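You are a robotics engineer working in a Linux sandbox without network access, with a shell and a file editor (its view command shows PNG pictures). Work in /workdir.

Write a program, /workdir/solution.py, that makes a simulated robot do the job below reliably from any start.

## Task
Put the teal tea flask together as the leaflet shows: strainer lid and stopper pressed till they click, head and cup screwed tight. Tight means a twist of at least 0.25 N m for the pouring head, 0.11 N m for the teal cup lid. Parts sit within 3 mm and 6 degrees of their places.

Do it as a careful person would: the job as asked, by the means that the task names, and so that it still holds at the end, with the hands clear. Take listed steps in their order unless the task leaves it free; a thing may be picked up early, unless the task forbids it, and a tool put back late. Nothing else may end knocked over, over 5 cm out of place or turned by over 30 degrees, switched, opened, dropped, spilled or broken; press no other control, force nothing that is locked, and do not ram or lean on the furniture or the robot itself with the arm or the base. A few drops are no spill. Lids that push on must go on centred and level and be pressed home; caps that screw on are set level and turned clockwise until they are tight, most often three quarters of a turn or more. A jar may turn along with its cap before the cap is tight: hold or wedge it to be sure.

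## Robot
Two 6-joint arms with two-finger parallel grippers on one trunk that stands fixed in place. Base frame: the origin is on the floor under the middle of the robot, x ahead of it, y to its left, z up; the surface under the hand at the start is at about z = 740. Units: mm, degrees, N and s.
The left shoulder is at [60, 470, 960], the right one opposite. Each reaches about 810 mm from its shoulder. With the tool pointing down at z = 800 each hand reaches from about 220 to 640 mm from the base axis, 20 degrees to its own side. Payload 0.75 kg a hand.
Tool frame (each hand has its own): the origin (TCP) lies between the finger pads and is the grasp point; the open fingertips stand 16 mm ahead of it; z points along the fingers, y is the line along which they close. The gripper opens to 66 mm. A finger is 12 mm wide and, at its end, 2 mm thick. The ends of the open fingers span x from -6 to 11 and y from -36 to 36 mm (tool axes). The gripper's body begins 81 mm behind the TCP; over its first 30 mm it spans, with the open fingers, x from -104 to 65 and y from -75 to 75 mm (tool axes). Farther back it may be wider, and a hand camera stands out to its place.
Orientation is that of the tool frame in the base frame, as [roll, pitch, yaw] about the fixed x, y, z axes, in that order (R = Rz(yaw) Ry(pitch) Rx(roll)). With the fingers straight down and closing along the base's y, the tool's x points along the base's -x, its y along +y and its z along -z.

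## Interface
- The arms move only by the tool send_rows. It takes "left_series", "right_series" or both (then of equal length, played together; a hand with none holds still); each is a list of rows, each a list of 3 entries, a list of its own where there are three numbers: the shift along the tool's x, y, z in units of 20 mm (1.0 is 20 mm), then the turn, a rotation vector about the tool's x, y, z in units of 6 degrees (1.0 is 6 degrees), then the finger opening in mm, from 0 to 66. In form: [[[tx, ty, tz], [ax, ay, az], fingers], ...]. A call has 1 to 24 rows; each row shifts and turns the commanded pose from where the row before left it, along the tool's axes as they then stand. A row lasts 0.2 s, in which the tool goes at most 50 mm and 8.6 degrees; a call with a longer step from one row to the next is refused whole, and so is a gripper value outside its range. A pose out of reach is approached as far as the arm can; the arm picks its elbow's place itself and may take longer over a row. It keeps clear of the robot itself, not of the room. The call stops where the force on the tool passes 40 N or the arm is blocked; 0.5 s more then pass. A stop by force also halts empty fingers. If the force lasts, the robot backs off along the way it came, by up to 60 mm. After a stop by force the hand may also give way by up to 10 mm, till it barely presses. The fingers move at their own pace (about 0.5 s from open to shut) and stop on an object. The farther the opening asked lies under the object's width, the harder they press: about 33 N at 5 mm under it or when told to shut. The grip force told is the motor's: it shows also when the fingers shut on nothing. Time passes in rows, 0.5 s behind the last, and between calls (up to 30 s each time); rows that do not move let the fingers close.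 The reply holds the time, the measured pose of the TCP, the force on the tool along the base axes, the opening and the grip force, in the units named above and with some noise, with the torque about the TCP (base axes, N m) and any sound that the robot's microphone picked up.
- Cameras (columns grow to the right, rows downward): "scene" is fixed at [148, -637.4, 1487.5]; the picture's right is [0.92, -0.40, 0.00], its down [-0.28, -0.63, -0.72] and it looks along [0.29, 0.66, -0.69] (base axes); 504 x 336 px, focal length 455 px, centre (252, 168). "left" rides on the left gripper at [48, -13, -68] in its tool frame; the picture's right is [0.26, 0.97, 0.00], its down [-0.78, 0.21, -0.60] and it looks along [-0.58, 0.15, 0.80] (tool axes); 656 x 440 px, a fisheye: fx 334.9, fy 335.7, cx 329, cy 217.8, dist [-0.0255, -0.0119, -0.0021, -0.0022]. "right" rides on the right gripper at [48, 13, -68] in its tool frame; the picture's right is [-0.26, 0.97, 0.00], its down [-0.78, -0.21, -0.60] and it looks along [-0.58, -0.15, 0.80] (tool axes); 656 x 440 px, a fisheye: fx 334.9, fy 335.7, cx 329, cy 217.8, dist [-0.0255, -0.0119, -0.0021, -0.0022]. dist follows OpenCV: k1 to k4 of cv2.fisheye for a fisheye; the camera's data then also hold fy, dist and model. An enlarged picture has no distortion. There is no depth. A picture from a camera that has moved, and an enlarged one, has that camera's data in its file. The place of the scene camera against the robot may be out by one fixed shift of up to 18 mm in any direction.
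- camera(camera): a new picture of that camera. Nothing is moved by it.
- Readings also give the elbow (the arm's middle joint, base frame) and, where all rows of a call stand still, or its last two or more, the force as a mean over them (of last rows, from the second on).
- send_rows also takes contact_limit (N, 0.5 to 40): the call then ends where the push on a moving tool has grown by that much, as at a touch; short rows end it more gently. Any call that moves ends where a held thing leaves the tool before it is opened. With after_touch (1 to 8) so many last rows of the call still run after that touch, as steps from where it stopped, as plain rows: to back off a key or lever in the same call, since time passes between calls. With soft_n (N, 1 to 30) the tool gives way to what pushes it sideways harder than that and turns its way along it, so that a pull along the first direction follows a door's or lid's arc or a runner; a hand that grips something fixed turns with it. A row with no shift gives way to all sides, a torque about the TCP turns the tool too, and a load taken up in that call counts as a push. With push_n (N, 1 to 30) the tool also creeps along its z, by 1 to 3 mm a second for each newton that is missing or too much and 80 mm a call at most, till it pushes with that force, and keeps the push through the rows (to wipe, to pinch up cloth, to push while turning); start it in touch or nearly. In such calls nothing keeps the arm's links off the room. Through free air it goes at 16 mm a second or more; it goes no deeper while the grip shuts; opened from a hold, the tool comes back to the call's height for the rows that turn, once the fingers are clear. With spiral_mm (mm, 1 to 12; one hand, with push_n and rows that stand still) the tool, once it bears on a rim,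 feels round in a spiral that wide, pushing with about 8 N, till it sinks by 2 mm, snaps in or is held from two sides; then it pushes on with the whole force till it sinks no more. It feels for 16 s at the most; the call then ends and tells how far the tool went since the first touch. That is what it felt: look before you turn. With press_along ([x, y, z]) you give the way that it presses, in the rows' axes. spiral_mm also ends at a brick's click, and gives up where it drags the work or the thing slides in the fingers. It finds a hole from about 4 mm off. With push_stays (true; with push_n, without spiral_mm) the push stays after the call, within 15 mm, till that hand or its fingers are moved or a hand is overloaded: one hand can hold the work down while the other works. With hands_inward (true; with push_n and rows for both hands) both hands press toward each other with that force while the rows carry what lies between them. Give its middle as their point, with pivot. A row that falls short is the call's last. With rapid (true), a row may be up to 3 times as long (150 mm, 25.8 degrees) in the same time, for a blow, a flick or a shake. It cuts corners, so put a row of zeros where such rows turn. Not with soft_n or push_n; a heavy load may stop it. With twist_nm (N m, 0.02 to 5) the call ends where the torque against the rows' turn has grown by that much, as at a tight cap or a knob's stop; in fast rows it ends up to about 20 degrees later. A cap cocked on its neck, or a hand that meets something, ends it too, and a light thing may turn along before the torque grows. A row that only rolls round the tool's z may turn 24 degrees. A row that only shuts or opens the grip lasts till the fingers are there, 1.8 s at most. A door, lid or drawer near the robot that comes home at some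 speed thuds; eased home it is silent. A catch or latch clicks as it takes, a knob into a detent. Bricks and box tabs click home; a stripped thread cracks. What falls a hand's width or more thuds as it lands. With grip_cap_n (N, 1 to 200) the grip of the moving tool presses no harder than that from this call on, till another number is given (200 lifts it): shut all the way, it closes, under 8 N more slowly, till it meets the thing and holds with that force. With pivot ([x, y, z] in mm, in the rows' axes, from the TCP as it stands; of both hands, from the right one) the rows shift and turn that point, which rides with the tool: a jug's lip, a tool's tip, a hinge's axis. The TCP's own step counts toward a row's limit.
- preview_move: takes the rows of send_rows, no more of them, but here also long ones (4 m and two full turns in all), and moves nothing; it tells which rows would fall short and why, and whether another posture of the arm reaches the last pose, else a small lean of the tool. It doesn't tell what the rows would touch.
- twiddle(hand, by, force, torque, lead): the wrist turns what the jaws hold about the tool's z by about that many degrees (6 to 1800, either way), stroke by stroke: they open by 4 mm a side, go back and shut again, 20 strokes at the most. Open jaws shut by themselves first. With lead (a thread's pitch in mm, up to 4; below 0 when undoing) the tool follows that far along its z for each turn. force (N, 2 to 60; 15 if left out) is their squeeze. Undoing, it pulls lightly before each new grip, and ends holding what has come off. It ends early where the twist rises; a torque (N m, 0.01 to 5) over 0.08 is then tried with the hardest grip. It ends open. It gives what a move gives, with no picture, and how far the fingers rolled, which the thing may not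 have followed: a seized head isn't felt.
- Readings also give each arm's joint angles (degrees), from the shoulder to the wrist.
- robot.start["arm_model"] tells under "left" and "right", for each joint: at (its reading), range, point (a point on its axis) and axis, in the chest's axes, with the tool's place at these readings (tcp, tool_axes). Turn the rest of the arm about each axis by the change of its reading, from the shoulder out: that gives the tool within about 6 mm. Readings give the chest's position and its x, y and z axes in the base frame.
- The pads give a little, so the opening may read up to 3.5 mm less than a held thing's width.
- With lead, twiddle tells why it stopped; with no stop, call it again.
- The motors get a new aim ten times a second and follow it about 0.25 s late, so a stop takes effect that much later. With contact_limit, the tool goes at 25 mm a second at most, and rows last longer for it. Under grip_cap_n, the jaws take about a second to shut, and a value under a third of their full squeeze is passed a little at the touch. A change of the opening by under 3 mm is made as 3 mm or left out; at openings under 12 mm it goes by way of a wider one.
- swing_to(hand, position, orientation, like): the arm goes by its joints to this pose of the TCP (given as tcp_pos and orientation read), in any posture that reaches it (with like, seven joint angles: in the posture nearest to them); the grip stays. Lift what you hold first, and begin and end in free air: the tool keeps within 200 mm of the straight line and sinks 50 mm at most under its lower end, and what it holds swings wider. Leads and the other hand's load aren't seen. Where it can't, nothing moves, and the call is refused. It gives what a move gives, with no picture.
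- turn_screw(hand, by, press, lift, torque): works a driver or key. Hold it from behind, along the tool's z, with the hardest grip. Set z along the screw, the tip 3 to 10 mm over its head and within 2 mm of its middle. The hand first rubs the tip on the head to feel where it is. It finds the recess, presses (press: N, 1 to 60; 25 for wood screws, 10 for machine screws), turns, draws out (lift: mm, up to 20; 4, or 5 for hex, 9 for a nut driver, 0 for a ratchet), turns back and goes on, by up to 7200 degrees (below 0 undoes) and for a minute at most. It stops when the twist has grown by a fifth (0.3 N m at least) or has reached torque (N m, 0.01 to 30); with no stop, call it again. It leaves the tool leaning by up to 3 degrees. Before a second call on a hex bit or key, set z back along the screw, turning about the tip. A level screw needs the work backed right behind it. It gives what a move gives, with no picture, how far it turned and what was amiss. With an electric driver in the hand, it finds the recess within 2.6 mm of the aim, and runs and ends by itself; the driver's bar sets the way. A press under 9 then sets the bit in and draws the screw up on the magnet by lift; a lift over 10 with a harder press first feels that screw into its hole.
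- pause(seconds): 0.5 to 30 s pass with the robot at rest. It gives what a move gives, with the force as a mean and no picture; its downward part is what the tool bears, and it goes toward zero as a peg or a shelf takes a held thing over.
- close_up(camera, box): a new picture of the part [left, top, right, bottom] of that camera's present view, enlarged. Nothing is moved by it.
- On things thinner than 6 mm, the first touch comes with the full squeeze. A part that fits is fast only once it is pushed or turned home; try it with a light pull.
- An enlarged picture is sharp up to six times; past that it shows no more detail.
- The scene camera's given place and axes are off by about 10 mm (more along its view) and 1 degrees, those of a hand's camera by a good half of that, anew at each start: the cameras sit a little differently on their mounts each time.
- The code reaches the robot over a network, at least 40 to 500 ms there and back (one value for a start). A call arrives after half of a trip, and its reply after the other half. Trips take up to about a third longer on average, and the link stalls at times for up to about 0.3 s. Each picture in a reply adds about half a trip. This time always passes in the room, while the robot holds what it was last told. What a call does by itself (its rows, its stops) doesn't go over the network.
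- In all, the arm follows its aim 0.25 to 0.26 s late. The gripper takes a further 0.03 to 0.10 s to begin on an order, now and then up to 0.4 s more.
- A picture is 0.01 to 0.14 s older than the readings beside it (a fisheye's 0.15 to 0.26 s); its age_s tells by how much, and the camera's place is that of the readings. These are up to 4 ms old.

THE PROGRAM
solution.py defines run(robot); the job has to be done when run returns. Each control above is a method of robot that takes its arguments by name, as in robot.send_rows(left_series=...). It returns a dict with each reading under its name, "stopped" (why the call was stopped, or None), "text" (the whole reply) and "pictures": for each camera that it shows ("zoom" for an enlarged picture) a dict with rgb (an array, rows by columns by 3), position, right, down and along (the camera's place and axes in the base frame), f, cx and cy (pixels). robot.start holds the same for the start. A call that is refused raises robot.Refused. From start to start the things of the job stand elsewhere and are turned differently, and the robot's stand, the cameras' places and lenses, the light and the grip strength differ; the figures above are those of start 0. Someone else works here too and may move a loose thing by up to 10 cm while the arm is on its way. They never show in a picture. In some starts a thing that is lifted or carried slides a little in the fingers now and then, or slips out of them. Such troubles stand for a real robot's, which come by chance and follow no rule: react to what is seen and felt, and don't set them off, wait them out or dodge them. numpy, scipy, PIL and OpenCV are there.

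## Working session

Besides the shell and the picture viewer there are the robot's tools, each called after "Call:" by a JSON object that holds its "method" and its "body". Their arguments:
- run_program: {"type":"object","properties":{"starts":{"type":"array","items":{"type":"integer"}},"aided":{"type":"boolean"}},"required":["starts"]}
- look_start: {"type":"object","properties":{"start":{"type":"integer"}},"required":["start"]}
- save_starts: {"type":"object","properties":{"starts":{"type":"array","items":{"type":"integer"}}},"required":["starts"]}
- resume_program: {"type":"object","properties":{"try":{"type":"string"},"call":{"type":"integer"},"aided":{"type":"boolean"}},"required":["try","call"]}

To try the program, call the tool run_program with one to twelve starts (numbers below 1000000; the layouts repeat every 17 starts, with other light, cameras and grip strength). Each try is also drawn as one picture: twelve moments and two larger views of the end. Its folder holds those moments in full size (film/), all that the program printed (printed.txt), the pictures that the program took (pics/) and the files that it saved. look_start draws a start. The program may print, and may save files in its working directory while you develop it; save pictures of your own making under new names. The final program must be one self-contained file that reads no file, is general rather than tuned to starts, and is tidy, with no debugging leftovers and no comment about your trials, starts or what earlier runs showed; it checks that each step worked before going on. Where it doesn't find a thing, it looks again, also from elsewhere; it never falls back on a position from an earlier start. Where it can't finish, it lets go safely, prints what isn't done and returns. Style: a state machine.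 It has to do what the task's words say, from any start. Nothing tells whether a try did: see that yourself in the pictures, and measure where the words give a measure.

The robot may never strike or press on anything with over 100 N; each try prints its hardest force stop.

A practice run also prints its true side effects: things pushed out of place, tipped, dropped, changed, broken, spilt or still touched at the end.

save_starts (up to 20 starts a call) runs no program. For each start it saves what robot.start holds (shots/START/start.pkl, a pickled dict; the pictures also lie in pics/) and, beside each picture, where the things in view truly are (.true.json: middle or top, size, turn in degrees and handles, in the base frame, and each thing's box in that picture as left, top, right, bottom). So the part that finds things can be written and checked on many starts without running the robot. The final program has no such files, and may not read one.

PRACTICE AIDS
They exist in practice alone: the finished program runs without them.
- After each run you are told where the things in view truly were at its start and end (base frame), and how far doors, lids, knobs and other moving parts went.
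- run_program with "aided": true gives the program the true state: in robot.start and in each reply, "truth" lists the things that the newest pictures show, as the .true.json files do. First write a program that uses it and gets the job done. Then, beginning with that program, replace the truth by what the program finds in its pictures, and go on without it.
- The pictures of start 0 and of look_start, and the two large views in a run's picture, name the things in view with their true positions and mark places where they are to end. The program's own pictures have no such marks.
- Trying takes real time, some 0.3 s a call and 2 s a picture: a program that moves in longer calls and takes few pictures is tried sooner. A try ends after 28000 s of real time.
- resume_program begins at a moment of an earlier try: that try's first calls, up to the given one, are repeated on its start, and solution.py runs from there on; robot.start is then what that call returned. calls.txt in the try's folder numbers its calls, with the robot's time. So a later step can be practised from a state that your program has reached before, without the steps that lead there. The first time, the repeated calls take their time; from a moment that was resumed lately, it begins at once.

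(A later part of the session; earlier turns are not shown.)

```bash
cd /workdir && sed -n 561,1130p solution.py
```

```text
    def play(self, rows, **options):
        for first in range(0, len(rows), 24):
            self.call(self.robot.send_rows, **{self.side + "_series": rows[first:first + 24]}, **options)

    def swing(self, q):
        """Goes through free air by the joints; in rows if the tool would bow down or the robot finds no way."""
        path = np.linspace(self.q, q, 16)
        heights = np.array([self.pose(between)[0][2] for between in path])
        sags = (min(heights[0], heights[-1]) - heights).clip(0)
        ways = np.sign(q - self.q) * (np.abs(q - self.q) > 0.5)
        if sags.max() < 20:
            with suppress(Infeasible):
                return self.aim_at(q, ways)
        path = [lifted(self.side, between, sag) for between, sag in zip(path, sags)]
        self.send([between - lag(self.side, between, ways) for between in path], 2)
        self.aim_at(q, ways)

    def aim_at(self, q, ways):
        """Gives the joints their aims outright, so that these are known again even after a stop."""
        aim = q - lag(self.side, q, ways)
        p, R = forward(self.side, aim)
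        self.call(self.robot.swing_to, hand=self.side, position=p.tolist(),
                  orientation=Rotation.from_matrix(R).as_euler("xyz", degrees=True).tolist(),
                  like=np.insert(aim * self.mirror(), 2, 0).tolist())
        self.aim, self.ways = aim, ways

    def roll(self, degrees, pace, lead=0.0, rest=0, **options):
        """Turns the tool clockwise about its z by so many degrees a row, and follows a thread's lead."""
        count, (p, R) = int(abs(degrees) / pace) + 1, forward(self.side, self.aim)
        advance = lead * degrees / 360
        aim = inverse(self.side, p + advance * R[:, 2], R @ spin(2, degrees), self.aim[3])
        self.aim = self.aim + [0, 0, 0, 0, 0, degrees] if aim is None else aim
        self.play([[[0, 0, advance / count / 20], [0, 0, degrees / count / 6], self.grip]] * count
                  + [[[0, 0, 0], [0, 0, 0], self.grip]] * rest, **options)

    def miss(self, q, p, R, point):
        """How far a point of the tool and the tool's axes are at q from this pose, and how the joints change that."""
        now_p, now_R = self.pose(q)
        lean = Rotation.from_matrix(R @ now_R.T).as_rotvec(degrees=True)
        rates = np.vstack([np.radians(jacobian(self.side, q, now_p + now_R @ point)), chain(self.side, q)[3].T])
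        return np.r_[p + R @ point - now_p - now_R @ point, lean], rates

    def follow(self, q, p, R):
        """The joints for a pose near that of q; with a straight wrist the tool leans rather than the forearm whirls."""
        if abs(q[4]) > 15:
            return self.joints_for(p, R, q[3])
        for _ in range(3):
            miss, rates = self.miss(q, p, R, TIPS)
            q = q + np.linalg.solve(rates.T @ rates + 0.02 * np.eye(6), rates.T @ miss)
        return q.clip(JOINT_LOW, JOINT_HIGH)

    def glide(self, p, R, step=12.0, rest=2):
        """Goes in a straight line; each joint's aim leads by that joint's friction."""
        p0, R0 = self.pose()
        roll = Rotation.from_matrix(R0.T @ R).as_rotvec()
        count = int(max(np.linalg.norm(p - p0) / step, np.degrees(np.linalg.norm(roll)) / 6)) + 1
        path = [self.q]
        for share in np.linspace(0, 1, count + 1)[1:]:
            path.append(self.follow(path[-1], p0 + (p - p0) * share, R0 @ turn(roll * share)))
        ways = np.clip(np.diff(path, axis=0) * count / 0.4, -1, 1)
        aims = [q - lag(self.side, q, w) for q, w in zip(path, [ways[0], *ways])]
        self.ways = ways[-1]
        self.send(aims, rest)
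        if np.linalg.norm(self.pose()[0] - p) > 18:
            self.aim = self.q - lag(self.side, self.q, 0)
            raise Trouble(f"the {self.side} hand has fallen short of its place")

    def settle(self, p, R, point, across, along):
        """Nudges the lighter joints till a point that rides with the tool is where this pose has it."""
        weights = 1 / np.array([across / 2, across / 2, along, 0.4, 0.4, 2]) ** 2
        stiffness = 1 / np.array([0.2, 1e-3, 0.5, 0.3, 0.5, 1e-3]) ** 2
        for attempt in range(14):
            miss, rates = self.miss(self.q, p, R, point)
            if max(np.hypot(*miss[:2]) / across, abs(miss[2]) / along) < 1 + 0.12 * attempt:
                return
            if np.linalg.norm(miss[:3]) > max(14 - 2 * attempt, 6):
                break
            step = np.linalg.solve(rates.T * weights @ rates + np.diag(stiffness), rates.T * weights @ miss)
            ways = np.where(np.abs(step) > 0.03, np.sign(step), self.ways)
            turnabout = lag(self.side, self.q, ways) - lag(self.side, self.q, self.ways)
            self.ways = ways
            self.send([self.aim + 0.8 * step - 0.5 * turnabout], 5)
        raise Trouble(f"the {self.side} hand doesn't get to its place")

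    def pressing(self, force, point):
        """How far the aims must lead for a point of the tool to press straight down with this force."""
        p, R = self.pose()
        return np.degrees(-force * jacobian(self.side, self.q, p + R @ point)[2] / 1000 / STIFFNESS)

    def set_grip(self, opening, force=200):
        self.grip = float(opening)
        self.send([], 1, grip_cap_n=force)

    # looking

    @property
    def eye(self):
        """Where the camera truly is in the tool frame."""
        return self.camera_place + self.mount[:3]

    def view(self, picture, screens=()):
        """Gives a picture that this arm's camera has just taken its true place, with the fingers as screens."""
        view = self.view_from(*self.pose(), picture, screens)
        view.arm, view.q = self, self.q.copy()
        view.screens += [Block(finger_points(piece, which, self.width) @ view.R.T + view.p)
                         for piece in (FINGER, FINGER_ROOT) for which in (-1, 1)]
        return view

    def view_from(self, p, R, picture, screens=()):
        view = View(picture, p + R @ self.eye, self.camera_axes @ turn(self.mount[3:]).T @ R.T, screens)
        view.p, view.R = p, R
        return view

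    def overview(self):
        return self.view(self.robot.camera(camera=self.side)["pictures"][self.side])

    def look(self, solids, margin, screens=()):
        """An enlarged picture of the solids with so much room round them."""
        wide = self.view_from(*self.pose(), self.lens)
        pixels = wide.project(np.vstack([s.at(z) + (s.shape.radius + margin) * CIRCLE @ s.frame.T for s in solids
                                         for z in (-margin / 2, s.shape.height + margin / 2)]))
        size = np.array(wide.image.shape[1::-1])
        low = np.clip(pixels.min(0), [50, 0], size - [110, 60])
        high = np.clip(pixels.max(0), low + 60, size - [50, 0])
        box = [int(v) for v in (*low, *high)]
        return self.view(self.robot.close_up(camera=self.side, box=box)["pictures"]["zoom"], screens)

    def find_fingertips(self, pictures):
        """Learns how the camera sits on its mount from pictures of the fingers at known openings."""
        self.mount = np.zeros(6)
        steps = np.arange(-22.5, 23, 1.5)
        shifts = np.stack(np.meshgrid(steps, steps, steps), -1).reshape(-1, 3)
        votes = 0
        for picture, opening in pictures:
            view, (points, tangents) = self.view_from(np.zeros(3), np.eye(3), picture), finger_edges(opening)
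            grey = cv2.GaussianBlur(np.log(picture["rgb"].sum(2, dtype=np.float32) + 30), (0, 0), view.f / 130)
            slope = np.dstack([cv2.Sobel(grey, cv2.CV_32F, *d) for d in ((1, 0), (0, 1))]) * view.f / 1040
            for point, tangent in zip(points[::2], tangents[::2]):
                pixels, _, across = view.trace(point - shifts, tangent)
                inside = view.inside(pixels)
                found = slope[tuple((pixels * inside[:, None]).round().astype(int).T[::-1])]
                size = np.linalg.norm(found, axis=1) + 1e-6
                votes = votes + inside * (-(found * across).sum(1) / size).clip(0) ** 8 * size / (size + 0.1)
        self.mount[:3] = shifts[votes.argmax()]
        prior = 1 / np.array([8, 8, 8, 0.008, 0.008, 0.008]) ** 2
        for reach, width in ((10, 4), (6, 2), (4, 1), (3, 0.7)):
            found = []
            for picture, opening in pictures:
                view, (points, tangents) = self.view_from(np.zeros(3), np.eye(3), picture), finger_edges(opening)
                shown = view.shows(points)
                motions = [*-np.eye(3), *(np.cross(points[shown] - view.eye, axis) for axis in np.eye(3))]
                found.append(view.edges(points[shown], tangents[shown], motions, reach))
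            motion, score = snap(*(np.vstack(part) for part in zip(*found)), width, prior, self.mount)
            self.mount += motion
        return score



# ------------------------------------------------------- what stands where

REST_TOP = TABLE + 12
ERROR_SIZES = np.array([1.2, 0.8, 0.8, 3.0, 1.5, 4.0, 0.8, 0.8, 1.5, 0.6, 0.6])


def leans(solid):
    return 10 < tilt(solid.axis) < 170


def at_rest(solid, rest):
    """A solid as it rests near this pose: on the table or, if it is a ring, flat on the posts of the rings' rest."""
    axis = solid.axis if leans(solid) else UP * np.sign(solid.axis[2])
    over_rest = not rest or min(np.linalg.norm(solid.middle[:2] - post[:2]) for post in rest) < 33
    level = REST_TOP if solid.shape.height < 7 and axis[2] == 1 and over_rest else TABLE
    return Solid(solid.shape, solid.foot, axis).resting(solid.middle, level)


class Mark:
    """A part that rests untouched in one place."""

    def __init__(self, solid):
        self.solid = solid


class Sighting:
    """A solid as an arm's camera saw it; it is kept in the tool frame, so it follows the calibration."""

    def __init__(self, view, solid):
        self.arm, self.q, self.score = view.arm, view.q, solid.score
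        self.seen, self.enlarged = solid.within(*self.arm.pose(self.q)), "dist" not in view.picture

    def placed(self, rest):
        """The solid where it must be if it is at rest."""
        p, R = self.arm.pose(self.q)
        eye, solid = p + R @ self.arm.eye, self.seen.carried(p, R)
        ray, drop = solid.middle - eye, at_rest(solid, rest).middle[2] - solid.middle[2]
        return at_rest(solid.moved(ray * drop / ray[2]), rest)

    def terms(self, mark):
        """The miss against a mark in units of doubt, and how the arm's errors and the mark's place change it."""
        arm, q, sagging = self.arm, self.q, [1, 2, 4]
        p, R = arm.pose(q)
        solid = self.seen.carried(p, R)
        _, _, points, axes = chain(arm.side, q + arm.offsets(q))
        points = np.vstack([points, points[sagging], p, p])
        axes = np.radians(np.vstack([axes, axes[sagging] * gravity_levers(arm.side, q)[sagging, None], R.T[:2]]))
        ray = solid.middle - p - R @ arm.eye
        along, far = np.outer(unit(ray), unit(ray)), np.linalg.norm(ray)
        depth_doubt, lean_doubt = (0.004, 1) if self.enlarged else (0.15, 6)
        weight = (np.eye(3) - along) / (0.4 + 0.0015 * far) + along / (0.4 + depth_doubt * far)
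        upright = np.eye(3)[:2] / np.radians((0.3 + 20 / solid.shape.height) * lean_doubt)
        miss = np.r_[weight @ (solid.middle - mark.solid.at(solid.shape.height / 2)), upright @ solid.axis]
        rates = np.vstack([weight @ np.cross(axes, solid.middle - points).T, upright @ np.cross(axes, solid.axis).T])
        return miss, rates, np.vstack([-weight[:, :2], np.zeros((2, 2))])


def calibrate(arms, pairs, tolerances=(3, 3)):
    """Finds the errors of both arms' readings, and the upright marks' places, from pairs of sighting and mark."""
    pairs = [(sighting, mark) for sighting, mark in pairs if tilt(mark.solid.axis) < 1]
    marks = list(dict.fromkeys(mark for _, mark in pairs))
    prior = np.r_[np.tile(ERROR_SIZES ** -2.0, 2), np.full(2 * len(marks), 1e-6)]
    for tolerance in tolerances:
        normal = np.diag(prior)
        pull = prior * np.concatenate([*(arm.errors for arm in arms), np.zeros(2 * len(marks))])
        for sighting, mark in pairs:
            miss, by_errors, by_place = sighting.terms(mark)
            rates = np.zeros((5, len(prior)))
            first, spot = 11 * arms.index(sighting.arm), 22 + 2 * marks.index(mark)
            rates[:, first:first + 11], rates[:, spot:spot + 2] = by_errors, by_place
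            trust = 1 / (1 + miss @ miss / tolerance ** 2)
            normal += trust * rates.T @ rates
            pull += trust * rates.T @ miss
        step = -np.linalg.solve(normal, pull)
        for arm, change in zip(arms, step[:22].reshape(2, 11)):
            arm.errors += change
        for mark, shift in zip(marks, step[22:].reshape(-1, 2)):
            mark.solid = mark.solid.moved(np.r_[shift, 0])


# For each part a circle on its surface (radius, height), and its colour there against the table's.
PAINT = {"flask body": ((26, 90), (-0.7, 0.17, -0.57)), "grip sleeve": ((28, 50.1), (-0.05, 0.06, 0.1)),
         "orange seal": ((24, 4.5), (0.44, -0.39, -0.37)), "carry ring": ((24.7, 6), (-0.1, 0.22, -0.78)),
         "leaf basket": ((17.5, 60), (-0.15, 0.24, -0.1)), "strainer lid": ((14, 9), (-0.13, 0.23, -0.1)),
         "pouring head": ((17.5, 48.3), (-0.15, 0.26, -0.94)), "red stopper": ((8, 18.5), (1.03, 0.19, -1.1)),
         "cup lid": ((16, 51), (-1.0, 0.24, -0.25))}
# The tilts at which a part may come to rest when it has fallen.
FALLS = {"flask body": (92, 180), "grip sleeve": (90,), "orange seal": (20, 40), "carry ring": (20, 40),
         "leaf basket": (86, 180), "strainer lid": (140, 180), "pouring head": (97, 180), "red stopper": (90, 180),
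         "cup lid": (90, 180)}
LOOP = np.array([[x, y * side, 4] for x, y in ((29, 14), (33, 14), (38, 14), (43, 13.7), (49, 10.7), (53, 5))
                 for side in (-1, 1)])
ANY_AXIS = [spin(2, yaw) @ spin(1, angle) @ UP for angle in range(14, 170, 8)
            for yaw in np.arange(0, 360, 8 / np.sin(np.radians(angle)))]
FIELD = np.array([[x, y, TABLE] for x in range(225, 700, 45) for y in range(-495, 500, 45)])
FINE_FIELD = np.array([[[x, y, TABLE] for y in range(-520, 521, 5)] for x in range(180, 700, 5)])


def colour_miss(colours, name):
    """How far colours, taken against the table's, lie from this part's; up to 3 is usual."""
    usual = PAINT[name][1]
    return np.linalg.norm((colours - usual) / [0.04 + 0.2 * abs(usual[0]), 0.04 + 0.15 * abs(usual[1]), 0.25], axis=-1)


def fallen_axes(name, propped=False):
    """The axes that a fallen part may have; if propped, also those with one of its ends on something low."""
    angles = list(FALLS[name])
    angles += [angle + rise for angle in angles for rise in (-20, 20) if propped and 80 < angle < 100]
    return [spin(2, yaw) @ spin(1, angle) @ UP for angle in angles for yaw in range(0, 360, 20 if angle < 180 else 360)]


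def near_field(view):
    """The spots of the table that a whole picture shows from near enough, and the table's colour in it."""
    near = FIELD[view.inside(view.project(FIELD), -20) & (np.linalg.norm(FIELD - view.eye, axis=1) < 540)]
< truncated lines 274-300 >
...ot + patch) - table_colour, name) < 2.5).sum() > 10
             for axis in axes]

    def likeness(solid):
        miss = np.inf
        for radius, height in [paint] if upright else (shape.outline + np.roll(shape.outline, 1, 0)) / 2:
            points = solid.at(height) + radius * CIRCLE @ solid.frame.T
            points = points[view.shows(points) & ~solid.hides(view.eye, points)]
            if len(points) > 2 and abs(solid.middle[2] - solid.extent(-UP) - level) < 55:
                miss = min(miss, colour_miss(np.median(view.colours(points), 0) - table_colour, name))
        return solid.score * view.shows(solid.contour(view.eye, 3)[0]).mean() * np.exp(-(miss / 4) ** 4)

    rough = sorted(sorted(rough, key=lambda solid: solid.score)[-60:], key=likeness)[-4 if place is None else -12:]
    found = [fit(view, search(view, solid, 12, 0.05), 1.5 if upright else 6, 8) for solid in rough]
    for solid in found:
        solid.score = likeness(solid)
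    return [solid for solid in found if solid.score > 0.6]


def loop_direction(view, ring):
    """The way in which the carry ring's loop points."""
    lean = toward(ring.axis)
    own = np.median(view.colours(ring.at(6) + 24.7 * CIRCLE @ lean.T), 0)

    def unlikeness(yaw):
        points = ring.foot + LOOP @ (lean @ spin(2, yaw)).T
        miss = np.linalg.norm((view.colours(points) - own) / [0.1, 0.1, 0.4], axis=1)
        return np.where(view.shows(points), miss.clip(0, 3), 1.8).sum()

    return lean @ spin(2, min(range(0, 360, 4), key=unlikeness))[:, 0]


def agree(detections, rest, reach):
    """For each part, the pose on which most views agree within reach, and their sightings of it."""
    groups = []
    for name, views in detections.items():
        solids = {sighting: sighting.placed(rest) for sightings in views for sighting in sightings}
        for solid in solids.values():
            near = [[s for s in sightings if np.linalg.norm((solids[s].middle - solid.middle)[:2]) < reach
                     and solids[s].axis @ solid.axis > 0.96] for sightings in views]
            group = [sightings[0] for sightings in near if sightings]
            foot, axis = np.median([[solids[s].foot, solids[s].axis] for s in group], 0)
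            groups.append((sum((s.score - 0.55) ** 2 for s in group), name, Solid(solid.shape, foot, axis), group))
    chosen = {}
    for support, name, solid, group in sorted(groups, key=lambda g: -g[0]):
        apart = all(np.linalg.norm((solid.middle - other.middle)[:2]) > (18 if leans(solid) or leans(other) else 35)
                    for other, _ in chosen.values())
        fallen_seal = name == SEAL and leans(solid)     # it may lie round another part
        if name not in chosen and support > 0.05 and (apart or fallen_seal):
            chosen[name] = solid, group
    return chosen


# ------------------------------------------------------------------ planning

# tips: height of the fingertips on the part; width: what they grip there, with so many newtons; wall: how far
# beside its axis they grip. Then three heights of its underside over the table: where it meets the flask,
# where it is let go and where it belongs.
Part = namedtuple("Part", "tips width grip wall entry letgo seat")
FLASK, SEAL, CARRY_RING = "flask body", "orange seal", "carry ring"
PARTS = {FLASK: Part(108, 42.4, 30, 0, 0, 0, 0),
         "grip sleeve": Part(36, 59, 12, 0, 100, 9, 10),
         SEAL: Part(2.1, 4.4, 12, 24.1, 124.1, 120.2, 100),
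         CARRY_RING: Part(1, 55, 20, 0, 124.1, 103, 104),
         "leaf basket": Part(51.5, 41, 14, 0, 124, 72.5, 74),
         "strainer lid": Part(11, 13, 25, 0, 134, 127.5, 127.8),
         "pouring head": Part(31, 49.8, 25, 0, 134, 113.5, 110.3),
         "red stopper": Part(9, 30, 25, 0, 158.5, 151.5, 152),
         "cup lid": Part(34, 58, 15, 0, 158.5, 129, 126.6)}
ORDER = list(PARTS)
# Rings, and the slope at which they are hooked over the neck.
RINGS = {SEAL: 0.3, CARRY_RING: 0.2}
# Parts that click: the opening of the fingers that press them, and the height of the face that they press on.
CLICKS = {"strainer lid": (21, 9), "red stopper": (12, 18.5)}
# Caps: the twist in N m that makes them tight, and the grips with which they are run down and tightened.
CAPS = {"pouring head": (0.25, 12, 30), "cup lid": (0.11, 8, 25)}
LEAD, SPARE_TWIST = 3.0, 0.16

# Ways in which a part may lie cocked on the neck: how much lower, how far aside and how steeply.
COCKED = ((1, 0.5, 0.12), (4.5, 1, 0.27), (6, 2, 0.47), (7.5, 3.3, 0.7))
# Where a fallen part is gripped across: the height on its axis, and its width there.
WAISTS = {FLASK: (65, 52), "grip sleeve": (25, 59), "leaf basket": (55, 41), "strainer lid": (7.4, 41),
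          "pouring head": (31, 49.8), "red stopper": (12.5, 30), "cup lid": (28, 58)}
STANDOFF = 65.0
STATIONS = [np.array([x, y, TABLE]) for x in (280, 305, 330) for y in range(-120, 121, 20)]
SPARE_PLACES = [np.array([x, y, TABLE]) for x in range(280, 490, 40) for y in range(-360, 361, 40)]
GAP = 55.0              # the room that a part needs round its axis where it is put down
STAND_EDGE = 184.0      # a low hand has to stay this far ahead of the robot's middle
HOLD_HEIGHT, HOLD_POINT = 74.0, TIPS - [0, 0, 5]
WRIST = np.array([[x, y, z] for x in (-38, 0, 38) for y in (-38, 0, 38) for z in (-165, -205)])
# R: the tool's axes; point: the point of the tool that comes to this height on the part's axis.
Grip = namedtuple("Grip", "score arm R pitch height point width", defaults=[None] * 4)
NO_GRIP = Grip(-150, None, None)


def stack(step):
    """The flask as it is before this step of the job."""
    return Stack([(SHAPES[name], PARTS[name].seat) for name in ORDER[:max(step, 1)]])


def clearance(points, posts):
    """The least gap between points and upright posts given as rows of x, y, radius and top."""
    posts = np.reshape(posts, (-1, 4))
    beside = np.linalg.norm(points[:, None, :2] - posts[:, :2], axis=2) - posts[:, 2]
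    return np.maximum(beside, points[:, 2:] - posts[:, 3]).min(initial=1e3)


def outward(arm, place, pitch):
    """The tool's axes for working at a place with the wrist unrolled."""
    return leaning(heading(place - SHOULDER[arm.side]), pitch)


def serves(arm, place, pitch):
    """Whether the fingertips reach this place, and some way round it."""
    R = outward(arm, place, pitch)
    return arm.solve(place + 8 * unit(-R[:, 0] * [1, 1, 0]) - R @ TIPS, R) is not None


@lru_cache
def hand(opening):
    """Points of the hand in the tool frame."""
    return np.array([[x, y, z] for x in np.linspace(-104, 65, 6) for y in np.linspace(-75, 75, 5) for z in (-81, -125)]
                    + [[x, y, -58] for x in (30, 66) for y in (-36, 0, 36)]
                    + [point for which in (-1, 1) for piece in (FINGER, FINGER_ROOT, (FINGER + FINGER[1]) / 2)
                       for point in finger_points(piece, which, opening)])


def opening_for(width):
    return min(width + 22, OPEN)


def floats(height, R, opening):
    """Whether the hand stays off the table with the TCP at this height."""
    points = hand(opening)
    return (height + points @ R[2] > TABLE + np.minimum(0.2 * (TIPS[2] - points[:, 2]), 7) - 0.5).all()


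def room_along(arm, path, R, posts, opening=OPEN, farthest=0.0):
    """The hand's least gap on a path: to posts, to the robot's stand, and to where the leaflet may lean."""
    if any(arm.solve(spot, R) is None for spot in path):
        return -1
    points, wrist = (np.vstack([piece @ R.T + spot for spot in path]) for piece in (hand(opening), WRIST))
    out, high = points[:, 0], points[:, 2] - TABLE
    return min(clearance(np.vstack([points, wrist]), posts), np.maximum(out - STAND_EDGE, high - 110).min(),
               (max(600, farthest + 25) + 0.364 * high - out).min())


def ease(arm, p, R, posts, opening, farthest=0.0):
    """How well a hand gets to a pose at the table and away from it; 30 at best."""
    if not floats(p[2], R, opening):
        return -np.inf
    path = [p, p - STANDOFF / 2 * R[:, 2], p - STANDOFF * R[:, 2], p + 70 * UP]
    room = room_along(arm, path, R, posts, opening, farthest)
    if room <= 0 or arm.over(p, R, TABLE + 250) is None:
        return -np.inf
    joints = np.abs([arm.solve(spot, R) for spot in path])
    return (min(room, 22) + min(room, 8) - 0.04 * joints[:, 5].max() - 0.1 * joints[:, 3].max()
            - 0.6 * max(36 - joints[:, 2].min(), 0) - max(joints[:, 3].max() - 75, 0) - max(10 - joints[:, 4].min(), 0))


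def landings(name, held, opening):
    """The pitches at which a held part can be let go, with tolls for the handling that it then still needs."""
    # It is stood up, else laid on its side, else left upside down; the lid drops upright from a steep tilt.
    tilts = [(0, 60, 0), (140, 12, 100)] if name == "strainer lid" else [(0, 16, 0), (90, 16, 50), (180, 8, 100)]
    tilts.append((0, 180, 300))     # at the worst it is left to settle by itself
    found = []
    for pitch in np.arange(-48, 61, 3.0):
        R = leaning(0, pitch)
        solid = held.carried(np.zeros(3), R)
        if floats(TABLE + solid.extent(-UP) - solid.middle[2], R, opening):
            misses = [(abs(tilt(solid.axis) - angle), slack, toll) for angle, slack, toll in tilts]
            found += [(toll + miss + 0.1 * abs(pitch), pitch) for miss, slack, toll in misses if miss < slack]
    return sorted(found)


def standing_grips(name, arm, pitches):
    """Grips from above in the frame of the part: the lower corners of the fingertips come to their height on it."""
    part = PARTS[name]
    for pitch in pitches:
        sine, cosine = np.sin(np.radians(pitch)), np.cos(np.radians(pitch))
        point = TIPS + [5 * abs(sine) * sine, part.wall * SIGN[arm.side], 5 * abs(sine) * cosine]
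        toll = abs(pitch) * {SEAL: 0.8, CARRY_RING: 0.5}.get(name, 0.25)
        yield Grip(-toll, arm, leaning(0, pitch), pitch, part.tips, point, part.width)


def lying_grips(name, arm):
    """Grips on a fallen part in its own frame: across it, or end to end so as to move it."""
    shape, (waist, width) = SHAPES[name], WAISTS[name]
    grips = [Grip(0, arm, leaning(0, pitch), pitch, waist, HOLD_POINT + 2.5 * (abs(pitch) > 130) * UP, width)
             for pitch in range(-175, 180, 10)]
    grips += [Grip(-10, arm, leaning(0, 90) @ spin(2, roll), 0, shape.height / 2, TIPS + (shape.radius - 13) * UP,
                   shape.height) for roll in (-90, 90) if 40 < shape.height < 61]
    for grip in grips:
        held = Solid(shape, np.zeros(3)).within(grip.height * UP - grip.R @ grip.point, grip.R)
        for toll, _ in landings(name, held, opening_for(grip.width))[:1]:
            yield grip._replace(score=grip.score - 0.8 * toll)


class Layout(namedtuple("Layout", "arms step solids rest loop nudge", defaults=[0])):
    """The table before a step of the job: how the flask and the loose parts rest, and the posts of the rings' rest.

    The fingers may push low things aside by as much as nudge.
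    """

    def moved(self, name, solid):
        return self._replace(solids={**self.solids, name: solid})

    def loose(self):
        return [name for name in ORDER[max(self.step, 1):] if name in self.solids]

    def fallen(self):
        return [name for name in [FLASK, *self.loose()] if tilt(self.solids[name].axis) > 60]

    def without(self, names):
        return self._replace(solids={name: solid for name, solid in self.solids.items() if name not in names})

    def cover(self, name):
        """The posts that cover a part: one, or three in a row if it leans or lies."""
        solid = self.solids[name]
        count = 3 if leans(solid) else 1
        length = solid.shape.height / count
        radius = np.hypot(solid.shape.radius, length / 2 * np.hypot(*solid.axis[:2]))
        top = TABLE + stack(self.step).height if name == FLASK else solid.middle[2] + solid.extent(UP)
        return [[*solid.at((k + 0.5) * length)[:2], radius, top] for k in range(count)]

    def posts(self, *but):
        """What is on the table, but for the named parts; the flask's wide post covers the ring's loop."""
        posts = [post for name in [FLASK, *self.loose()] if name not in but for post in self.cover(name)]
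        if FLASK not in but and self.step > ORDER.index(CARRY_RING):
            posts.append([*self.solids[FLASK].foot[:2], 57, TABLE + 110])
        on_rest = any(self.solids[name].foot[2] > TABLE + 1 for name in RINGS if name in but and name in self.solids)
        return [[x, y, radius - self.nudge * (top < TABLE + 25), top]
                for x, y, radius, top in (posts if on_rest else posts + self.rest)]

    def crowd(self, station):
        """The loose parts that leave the flask no room at this station."""
        return [name for name in self.loose() if clearance(station[None], self.cover(name)) < GAP]

    def best(self, name, grips, solid, posts):
        """The best of these grips, each tried at all turns about the part's axis."""
        lean, best = toward(solid.axis) if tilt(solid.axis) > 4 else np.eye(3), NO_GRIP
        farthest = solid.middle[0] + solid.extent(np.array([1.0, 0, 0]))
        for grip in sorted(grips, key=lambda grip: -grip.score):
            for yaw in range(0, 360, 10) if grip.score + 30 > best.score else ():
                R = lean @ spin(2, yaw) @ grip.R
                if R[2, 2] > -0.4 or (name == CARRY_RING and abs(R[:, 1] @ self.loop) > 0.45):
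                    continue
                score = grip.score + ease(grip.arm, solid.at(grip.height) - R @ grip.point, R, posts,
                                          opening_for(grip.width), farthest)
                if name == SEAL:    # it is best pinched at its high side
                    score -= 60 * (R[2, 1] * SIGN[grip.arm.side] + np.sin(np.radians(tilt(solid.axis))))
                if score > best.score:
                    best = grip._replace(score=score, R=R)
        return best

    def grip(self, name, station, top=None):
        """How a part is best taken so that the same grip brings it to the station; it may lie on top of the flask."""
        if name in self.fallen():
            return NO_GRIP
        goal = station + (PARTS[name].tips + (stack(self.step).height + 30 if self.step else 70)) * UP
        grips = [grip for arm in self.arms for grip in standing_grips(name, arm, range(0, 37, 9))
                 if serves(arm, goal, grip.pitch)]
        return self.best(name, grips, top or self.solids[name], self.posts(name, FLASK) if top else self.posts(name))

    def grip_aside(self, name):
        """How a part is best taken so as to put it down somewhere else, upright if that can be done."""
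        grips = [grip for arm in self.arms for grip in
                 (lying_grips(name, arm) if name in self.fallen() else standing_grips(name, arm, range(-36, 55, 9)))]
        return self.best(name, grips, self.solids[name], self.posts(name))

    def blockers(self, name):
```

```bash
cd /workdir && sed -n 1131,1480p solution.py
```

```text
        """The neighbours without which a hand would have room to take this part."""
        return [other for other in self.loose()
                if other != name and clearance(self.solids[name].middle[None], self.cover(other)) < 110
                and self.without([other]).grip_aside(name).arm]

    def landing(self, name, arm, held, station):
        """The best place and tool axes for putting a held part down, or None; the flask goes to the station."""
        posts, opening, options = self.posts(name) + self.rest, opening_for(arm.width), {}
        taken = posts + [[*station[:2], 45, TABLE]] * (name != FLASK)
        for _, pitch in landings(name, held, opening):
            upright = tilt(leaning(0, pitch) @ held.axis) < 60
            for place in SPARE_PLACES + [station] * (name == FLASK and upright):
                gap, out = clearance(place[None], taken), (place - SHOULDER[arm.side]) * [1, 1, 0]
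                for yaw in range(0, 360, 30) if gap > GAP + (not upright) * held.shape.height / 2 else ():
                    R = leaning(heading(out) + yaw, pitch)
                    solid = held.carried(np.zeros(3), R).resting(place, TABLE)
                    score = (ease(arm, solid.foot - R @ held.foot, R, posts, opening) + 0.3 * min(gap, 100)
                             - 0.1 * max(np.linalg.norm(out), 420) + 200 * (place is station))
                    if not upright:     # it will be taken again from its top end, and not over the robot's stand
                        score += 0.3 * min(place[0], 400) - 20 * solid.axis @ unit(out)
                    if score > options.get(tuple(place), [-np.inf])[0]:
                        options[tuple(place)] = score, place, R, Solid(held.shape, place) if upright else solid
            if options:
                return max(sorted(options.values(), key=lambda option: option[0])[-8:],
                           key=lambda option: option[0] + self.moved(name, option[3]).outlook(name, station))[1:3]

    def outlook(self, name, station):
        """How well the job would go on from here, after this part has been put down."""
        if name in self.fallen():
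            return self.grip_aside(name).score
        return 0 if name == FLASK else self.rate(station)

    def hold(self):
        """How one hand best holds the flask from the side while the other one turns this step's cap."""
        foot, posts, best = self.solids[FLASK].foot, self.posts(FLASK, ORDER[self.step]), NO_GRIP
        for holder, turner in (self.arms, self.arms[::-1]):
            for swerve in range(-20, 41, 5) if serves(turner, foot + 205 * UP, 0) else ():
                R = leaning(heading(foot - SHOULDER[holder.side]) - swerve * SIGN[holder.side], 85)
                path = [foot + HOLD_HEIGHT * UP - R @ HOLD_POINT - back * R[:, 2] for back in (0, 40, 80)]
                room = room_along(holder, path, R, posts)
                margin = min((hand(OPEN) @ R.T + spot)[:, 0].min() for spot in path) - STAND_EDGE - 13
                score = 14 + min(room, margin, 16) - 0.25 * abs(swerve)
                if min(room, margin) > 2 and score > best.score:
                    best = Grip(score, holder, R)
        return best

    def rate(self, station):
        """How well the rest of the job would go with the flask at this station, once there is room there."""
        layout, scores = self, []
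        if not self.step:
            crowd = self.crowd(station)
            if set(crowd) & set(RINGS) or clearance(station[None], self.rest) < GAP:
                return -1e4
            layout = self.without(crowd)
            scores = [self.grip_aside(name).score - 15 for name in crowd]
            if station is not self.solids[FLASK].foot:
                scores.append(layout.grip(FLASK, station).score - 5)
        for step in range(max(self.step, 1), len(ORDER)):
            layout = layout.moved(FLASK, Solid(stack(step), station))._replace(step=step)
            if ORDER[step] in layout.solids:    # a part that no grip brings there is put nearer first
                scores.append(max(layout.grip(ORDER[step], station).score, -20))
            if ORDER[step] in CAPS:
                scores.append(layout.hold().score)
        return sum(score - 30 for score in scores) + 2 * min(scores)


# ----------------------------------------------------------------------- job

# Poses of the left hand from which the table is searched: x, y, z, yaw and pitch.
LOOKOUTS = [(400, 420, 1060, -90, -12), (400, 170, 1050, -110, 0), (350, 210, 1050, 70, 0), (290, 200, 1050, -15, -12),
            (490, 340, 1040, 0, -10), (450, 130, 1040, -160, 0), (330, 20, 1020, -60, 0)]
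ROLL_AXIS = np.array([0.7, 0, TIPS[2]])
TRIES = 7       # troubles at one step of the job before it is given up
ERRANDS = 16    # how often parts may be moved about on the table in all


class Job:
    """The state machine: each state is a method that returns the next one, or raises Trouble."""

    def __init__(self, robot):
        self.robot = robot
        self.arms = [Arm(robot, side) for side in SIGN]
        self.marks, self.pairs = {}, []
        self.station, self.rest, self.loop = None, [], None
        self.step, self.troubles, self.errands, self.fastened = 0, 0, 0, False
        self.doubtful = set()   # parts that may have fallen over
        self.arm, self.pitch = self.arms[0], 0
        self.errand = None      # a part that is being moved on the table
        self.held = None        # the part in the fingers, in the tool frame
        self.top = None         # the part that has been laid on the flask

    # what is known

    @property
    def name(self):
        return self.errand or ORDER[self.step]

    @property
    def part(self):
        return PARTS[self.name]

    @property
    def other(self):
        return self.arms[1 - self.arms.index(self.arm)]

    def flask(self):
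        return Solid(stack(self.step), self.marks[FLASK].solid.foot)

    def layout(self):
        solids = {name: mark.solid for name, mark in self.marks.items()}
        return Layout(self.arms, self.step, solids, self.rest, self.loop)

    def others(self):
        """What stands on the table beside the part that is being worked on."""
        loose = [self.marks[name].solid for name in self.layout().loose() if name != self.name]
        return loose + [self.flask()] * (self.name != FLASK)

    def note(self, name, view, solid, untouched=True):
        """Takes a sighting of a part at rest into the calibration, and gives the part's pose after that."""
        sighting = Sighting(view, solid)
        placed = sighting.placed(self.rest)
        if not untouched or np.linalg.norm(placed.foot - self.marks[name].solid.foot) > 11:
            self.marks[name] = Mark(placed)
        self.pairs.append((sighting, self.marks[name]))
        calibrate(self.arms, self.pairs, (8, 3, 3))
        return sighting.seen.carried(*view.arm.pose(view.q))

    def measure(self, arm, solid, span, slack, screens=(), axes=()):
        """Looks closely at a solid that should be within span of this place, and may have one of the other axes."""
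        def merit(candidate):   # the stopper's outline is the same either way up, but not its height
            return candidate.score - 0.33 * (abs(at_rest(candidate, self.rest).middle[2] - candidate.middle[2]) > 4)

        view = arm.look([solid], span + 4 + 8 * bool(axes), screens)
        found = locate(view, solid, span, slack)
        for choice in (axes, ANY_AXIS) if axes else ():
            turned = [Solid(solid.shape, solid.middle - axis * solid.shape.height / 2, axis) for axis in choice]
            rough = [search(view, at_rest(guess, self.rest), span) for guess in turned]
            for other in (locate(view, guess, 3, 6) for guess in sorted(rough, key=lambda guess: -guess.score)[:7]):
                if merit(other) > merit(found) + 0.02:
                    found = other
            if found.score > 0.75:
                break
        if found.score < (0.45 if isinstance(solid.shape, Stack) else 0.6):
            raise Trouble("a part isn't where it was last seen")
        return view, found

    def measure_held(self, screens=()):
        """Finds the part in the fingers, also if it has slid or swung there."""
        expected = self.held.carried(*self.arm.pose())
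        view = self.arm.look([expected], 14, screens)
        found = locate(view, expected, 6, 4)
        if found.score < 0.8:
            pinch = view.p + view.R @ (TIPS - [0, 0, 3])
            swings = [view.R @ spin(1, angle) @ view.R.T for angle in range(-24, 25, 8)]
            guesses = [expected.carried(pinch - swing @ pinch + slide * view.R[:, 2], swing)
                       for swing in swings for slide in (0, 8)]
            found = max(found, *(locate(view, guess, 8, 6) for guess in guesses), key=lambda solid: solid.score)
        if found.score < 0.6:
            raise Trouble(f"the {self.name} isn't to be seen in the fingers")
        self.held = found.within(view.p, view.R)

    def check_flask(self):
        """Makes sure that the flask still stands under the held part."""
        view = self.arm.look([self.flask()], 8, [self.held.carried(*self.arm.pose())])
        found = fit(view, self.flask(), 0.5)
        if found.score < 0.4:
            raise Caught("the flask isn't where it was last seen")

    def check_free(self):
        """Makes sure that the flask hasn't swung the part in the fingers."""
        free = self.held
        self.measure_held([self.flask()])
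        if np.linalg.norm(free.axis - self.held.axis) > np.radians(8):
            raise Caught(f"the {self.name} has caught on the rim")
        if self.name == SEAL:   # it springs back
            self.held = free

    # getting about

    def over(self, arm, p, R, height):
        place = arm.over(p, R, height)
        if place is None:
            raise Infeasible(f"the {arm.side} arm can't rise there")
        return place

    def rise(self, arm, height):
        p, R = arm.pose()
        if p[2] < height - 5:
            try:
                arm.glide(self.over(arm, p, R, height), R, step=25)
            except Infeasible:
                arm.swing(lifted(arm.side, arm.q, height - p[2]))

    def park(self, arm):
        q = arm.joints_for(np.array([290, 430 * SIGN[arm.side], 1030.0]), leaning(0, 0))
        if np.abs(q - arm.q).max() > 5:
            self.rise(arm, 985)
            arm.swing(q)

    def travel(self, p, R):
        """Takes the working hand and its load to a pose, over the top of everything."""
        arm = self.arm
        tallest = max(60 if self.held and self.name == FLASK else stack(self.step).height,
                      self.top.at(self.top.shape.height)[2] - TABLE if self.top else 0)
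        ends = [self.held.foot, self.held.at(self.held.shape.height)] if self.held else [20 * UP]
        height = TABLE + tallest + 30 + np.linalg.norm(ends, axis=1).max()
        self.rise(arm, height)
        high = self.over(arm, p, R, height)
        arm.swing(arm.joints_for(high, R, arm.joints_for(p, R)[3]))
        if np.linalg.norm(high - p) > 3:
            arm.glide(p, R, step=20)
        arm.send([], 2)

    def pose_for(self, foot, dip=0.0):
        """The tool's pose that has the held part upright with its underside here; dip lowers a ring's far side."""
        R = outward(self.arm, foot, self.pitch)
        for _ in range(2):
            R = turn(np.cross(R @ self.held.axis, unit(UP + dip * R[:, 1] * SIGN[self.arm.side]))) @ R
        return foot - R @ self.held.foot, R

    def pose_over(self, height, beyond=0.0, dip=0.0):
        """That pose for this height over the station, or so far beyond it as seen from the fingers."""
        away = outward(self.arm, self.station, 0)[:, 1] * SIGN[self.arm.side]
        return self.pose_for(self.station + height * UP + beyond * away, dip)

    def bring(self, pose, across, along):
        self.arm.glide(*pose, step=4, rest=3)
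        self.arm.settle(*pose, self.held.foot, across, along)

    def choose_grip(self):
        """A grip that takes the part to the flask; failing that, it or a neighbour is first moved as an errand."""
        for nudge in (0, 7, 14):
            name, layout = self.name, self.layout()._replace(nudge=nudge)
            grip = layout.grip(name, self.station, self.top) if self.errand in (None, FLASK) else NO_GRIP
            if grip.arm:
                return grip
            for errand in () if self.top else (name, *layout.blockers(name)):
                grip = layout.grip_aside(errand)
                if grip.arm:
                    self.errand = errand
                    return grip
        raise Trouble(f"no hand has room to take the {name}")

    def squeeze(self, width, force):
        self.arm.set_grip(0, force)
        if not max(width - 4.5, 1.5) < self.arm.width < width + 2:
            raise Trouble(f"the fingers didn't close on the {self.name}")

    def set_down(self):
        """Puts the held part down in a free place, upright if the hand can do that, and looks how it rests."""
        arm, name = self.arm, self.name
        with suppress(Trouble):
            self.measure_held()
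        landing = self.layout().landing(name, arm, self.held, self.station)
        if landing is None:
            raise Trouble(f"there is no room to put the {name} down")
        place, R = landing
        self.travel(self.held.carried(np.zeros(3), R).resting(place, TABLE).foot - R @ self.held.foot + 70 * UP, R)
        with suppress(Trouble):
            self.measure_held()
        level = toward(R @ self.held.axis).T @ R
        if tilt(R @ self.held.axis) < 4 and floats(TABLE + 1 - (level @ self.held.foot)[2], level, arm.width):
            R = level
        solid = self.held.carried(np.zeros(3), R).resting(place, TABLE)
        p = solid.foot - R @ self.held.foot
        if not floats(p[2] + 4, R, arm.width):
            raise Trouble(f"the {name} has swung in the fingers")
        arm.glide(p + 8 * UP, R, rest=3)
        arm.glide(p - (0 if name in RINGS else 3) * UP, R, step=3, rest=3)
        arm.set_grip(opening_for(arm.width))
        self.held = None
        self.doubtful.add(name)
        arm.glide(p - STANDOFF * R[:, 2], R, rest=4)
        expected = Solid(solid.shape, place) if tilt(solid.axis) < 60 else solid
        self.note(name, *self.measure(arm, expected, 14, 3, self.others(), [UP, *fallen_axes(name)]), False)

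    def lower(self):
        """Lowers the held part right where it is, till it or the hand touches something."""
        p, R = self.arm.pose()
        solid = self.held.carried(p, R)
        drop = solid.resting(solid.middle, TABLE).foot - solid.foot
        with suppress(Trouble):
            self.arm.send([self.arm.joints_for(p + drop, R, self.arm.q[3])], contact_limit=8)

    def use_nearer_hand(self):
        self.arm = min(self.arms, key=lambda arm: np.linalg.norm(self.station - SHOULDER[arm.side]))
        self.park(self.other)

    def come_over(self, solid, R, opening, height, point, screens=()):
        """Measures the flask or the part on it, and brings a point of the working hand to this height on that."""
        arm = self.arm
        arm.set_grip(OPEN)
        self.travel(solid.at(solid.shape.height + 18) - R @ point, R)
        p = self.measure(arm, solid, 8, 1.5, screens)[1].at(height) - R @ point
        arm.set_grip(opening)
        arm.glide(p, R, step=8, rest=3)
        arm.settle(p, R, point, 0.7, 1.8)
        return p

    def clear_hands(self):
        """Opens both hands, backs them off the way their fingers point, the upright one first, and parks them."""
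        self.held = None
        for arm in sorted(self.arms, key=lambda arm: arm.pose()[1][2, 2]):
            p, R = arm.pose()
            if p[2] < 980:
                arm.set_grip(min(arm.width + 16, OPEN))
                with suppress(Infeasible):
                    arm.glide(self.over(arm, p - (75 if tilt(-R[:, 2]) > 60 else 35) * R[:, 2], R, 0), R)
            self.park(arm)

    # states

    def prepare(self):
        """Learns how each camera sits on its hand."""
        for arm in self.arms:
            self.park(arm)
            if self.troubles:
                arm.roll(20 * self.troubles, 20, rest=2)
            pictures = []
            for opening in (30, OPEN):
                arm.set_grip(opening)
                reply = self.robot.close_up(camera=arm.side, box=[160, 90, 500, 330])
                pictures.append((reply["pictures"]["zoom"], arm.width))
            if arm.find_fingertips(pictures) < 0.7:
                raise Trouble(f"the {arm.side} camera doesn't show the fingertips clearly")
        return self.survey

    def look_round(self, lookouts):
        """Whole pictures of the table from these poses of either hand."""
        views = []
        for arm in self.arms:
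            sign = SIGN[arm.side]
            arm.set_grip(OPEN)
            for x, y, z, yaw, pitch in lookouts:
                yaw += 12 * (self.troubles % 3)
                arm.swing(arm.joints_for(np.array([x, y * sign, z], float), leaning(yaw * sign, pitch)))
                arm.send([], 2)
                views.append(arm.overview())
            self.park(arm)
        return views

    def sight(self, views, shapes):
        """Each part's sightings in each view, the best first; a doubtful part is sought in all its poses."""
        places = {name: likely_places(views, name) for name in shapes
                  if name in self.doubtful and (name != FLASK or not self.step)}
        for view, (name, shape) in product(views, shapes.items()):
            found = detect(view, name, shape) + (detect(view, name, shape, fallen_axes(name)) if name in places else [])
            for place in places.get(name, ()):
                found += detect(view, name, shape, fallen_axes(name, True), place=place)
            for step in (self.step - 1, self.step) if name == FLASK and self.step > 5 else ():
```

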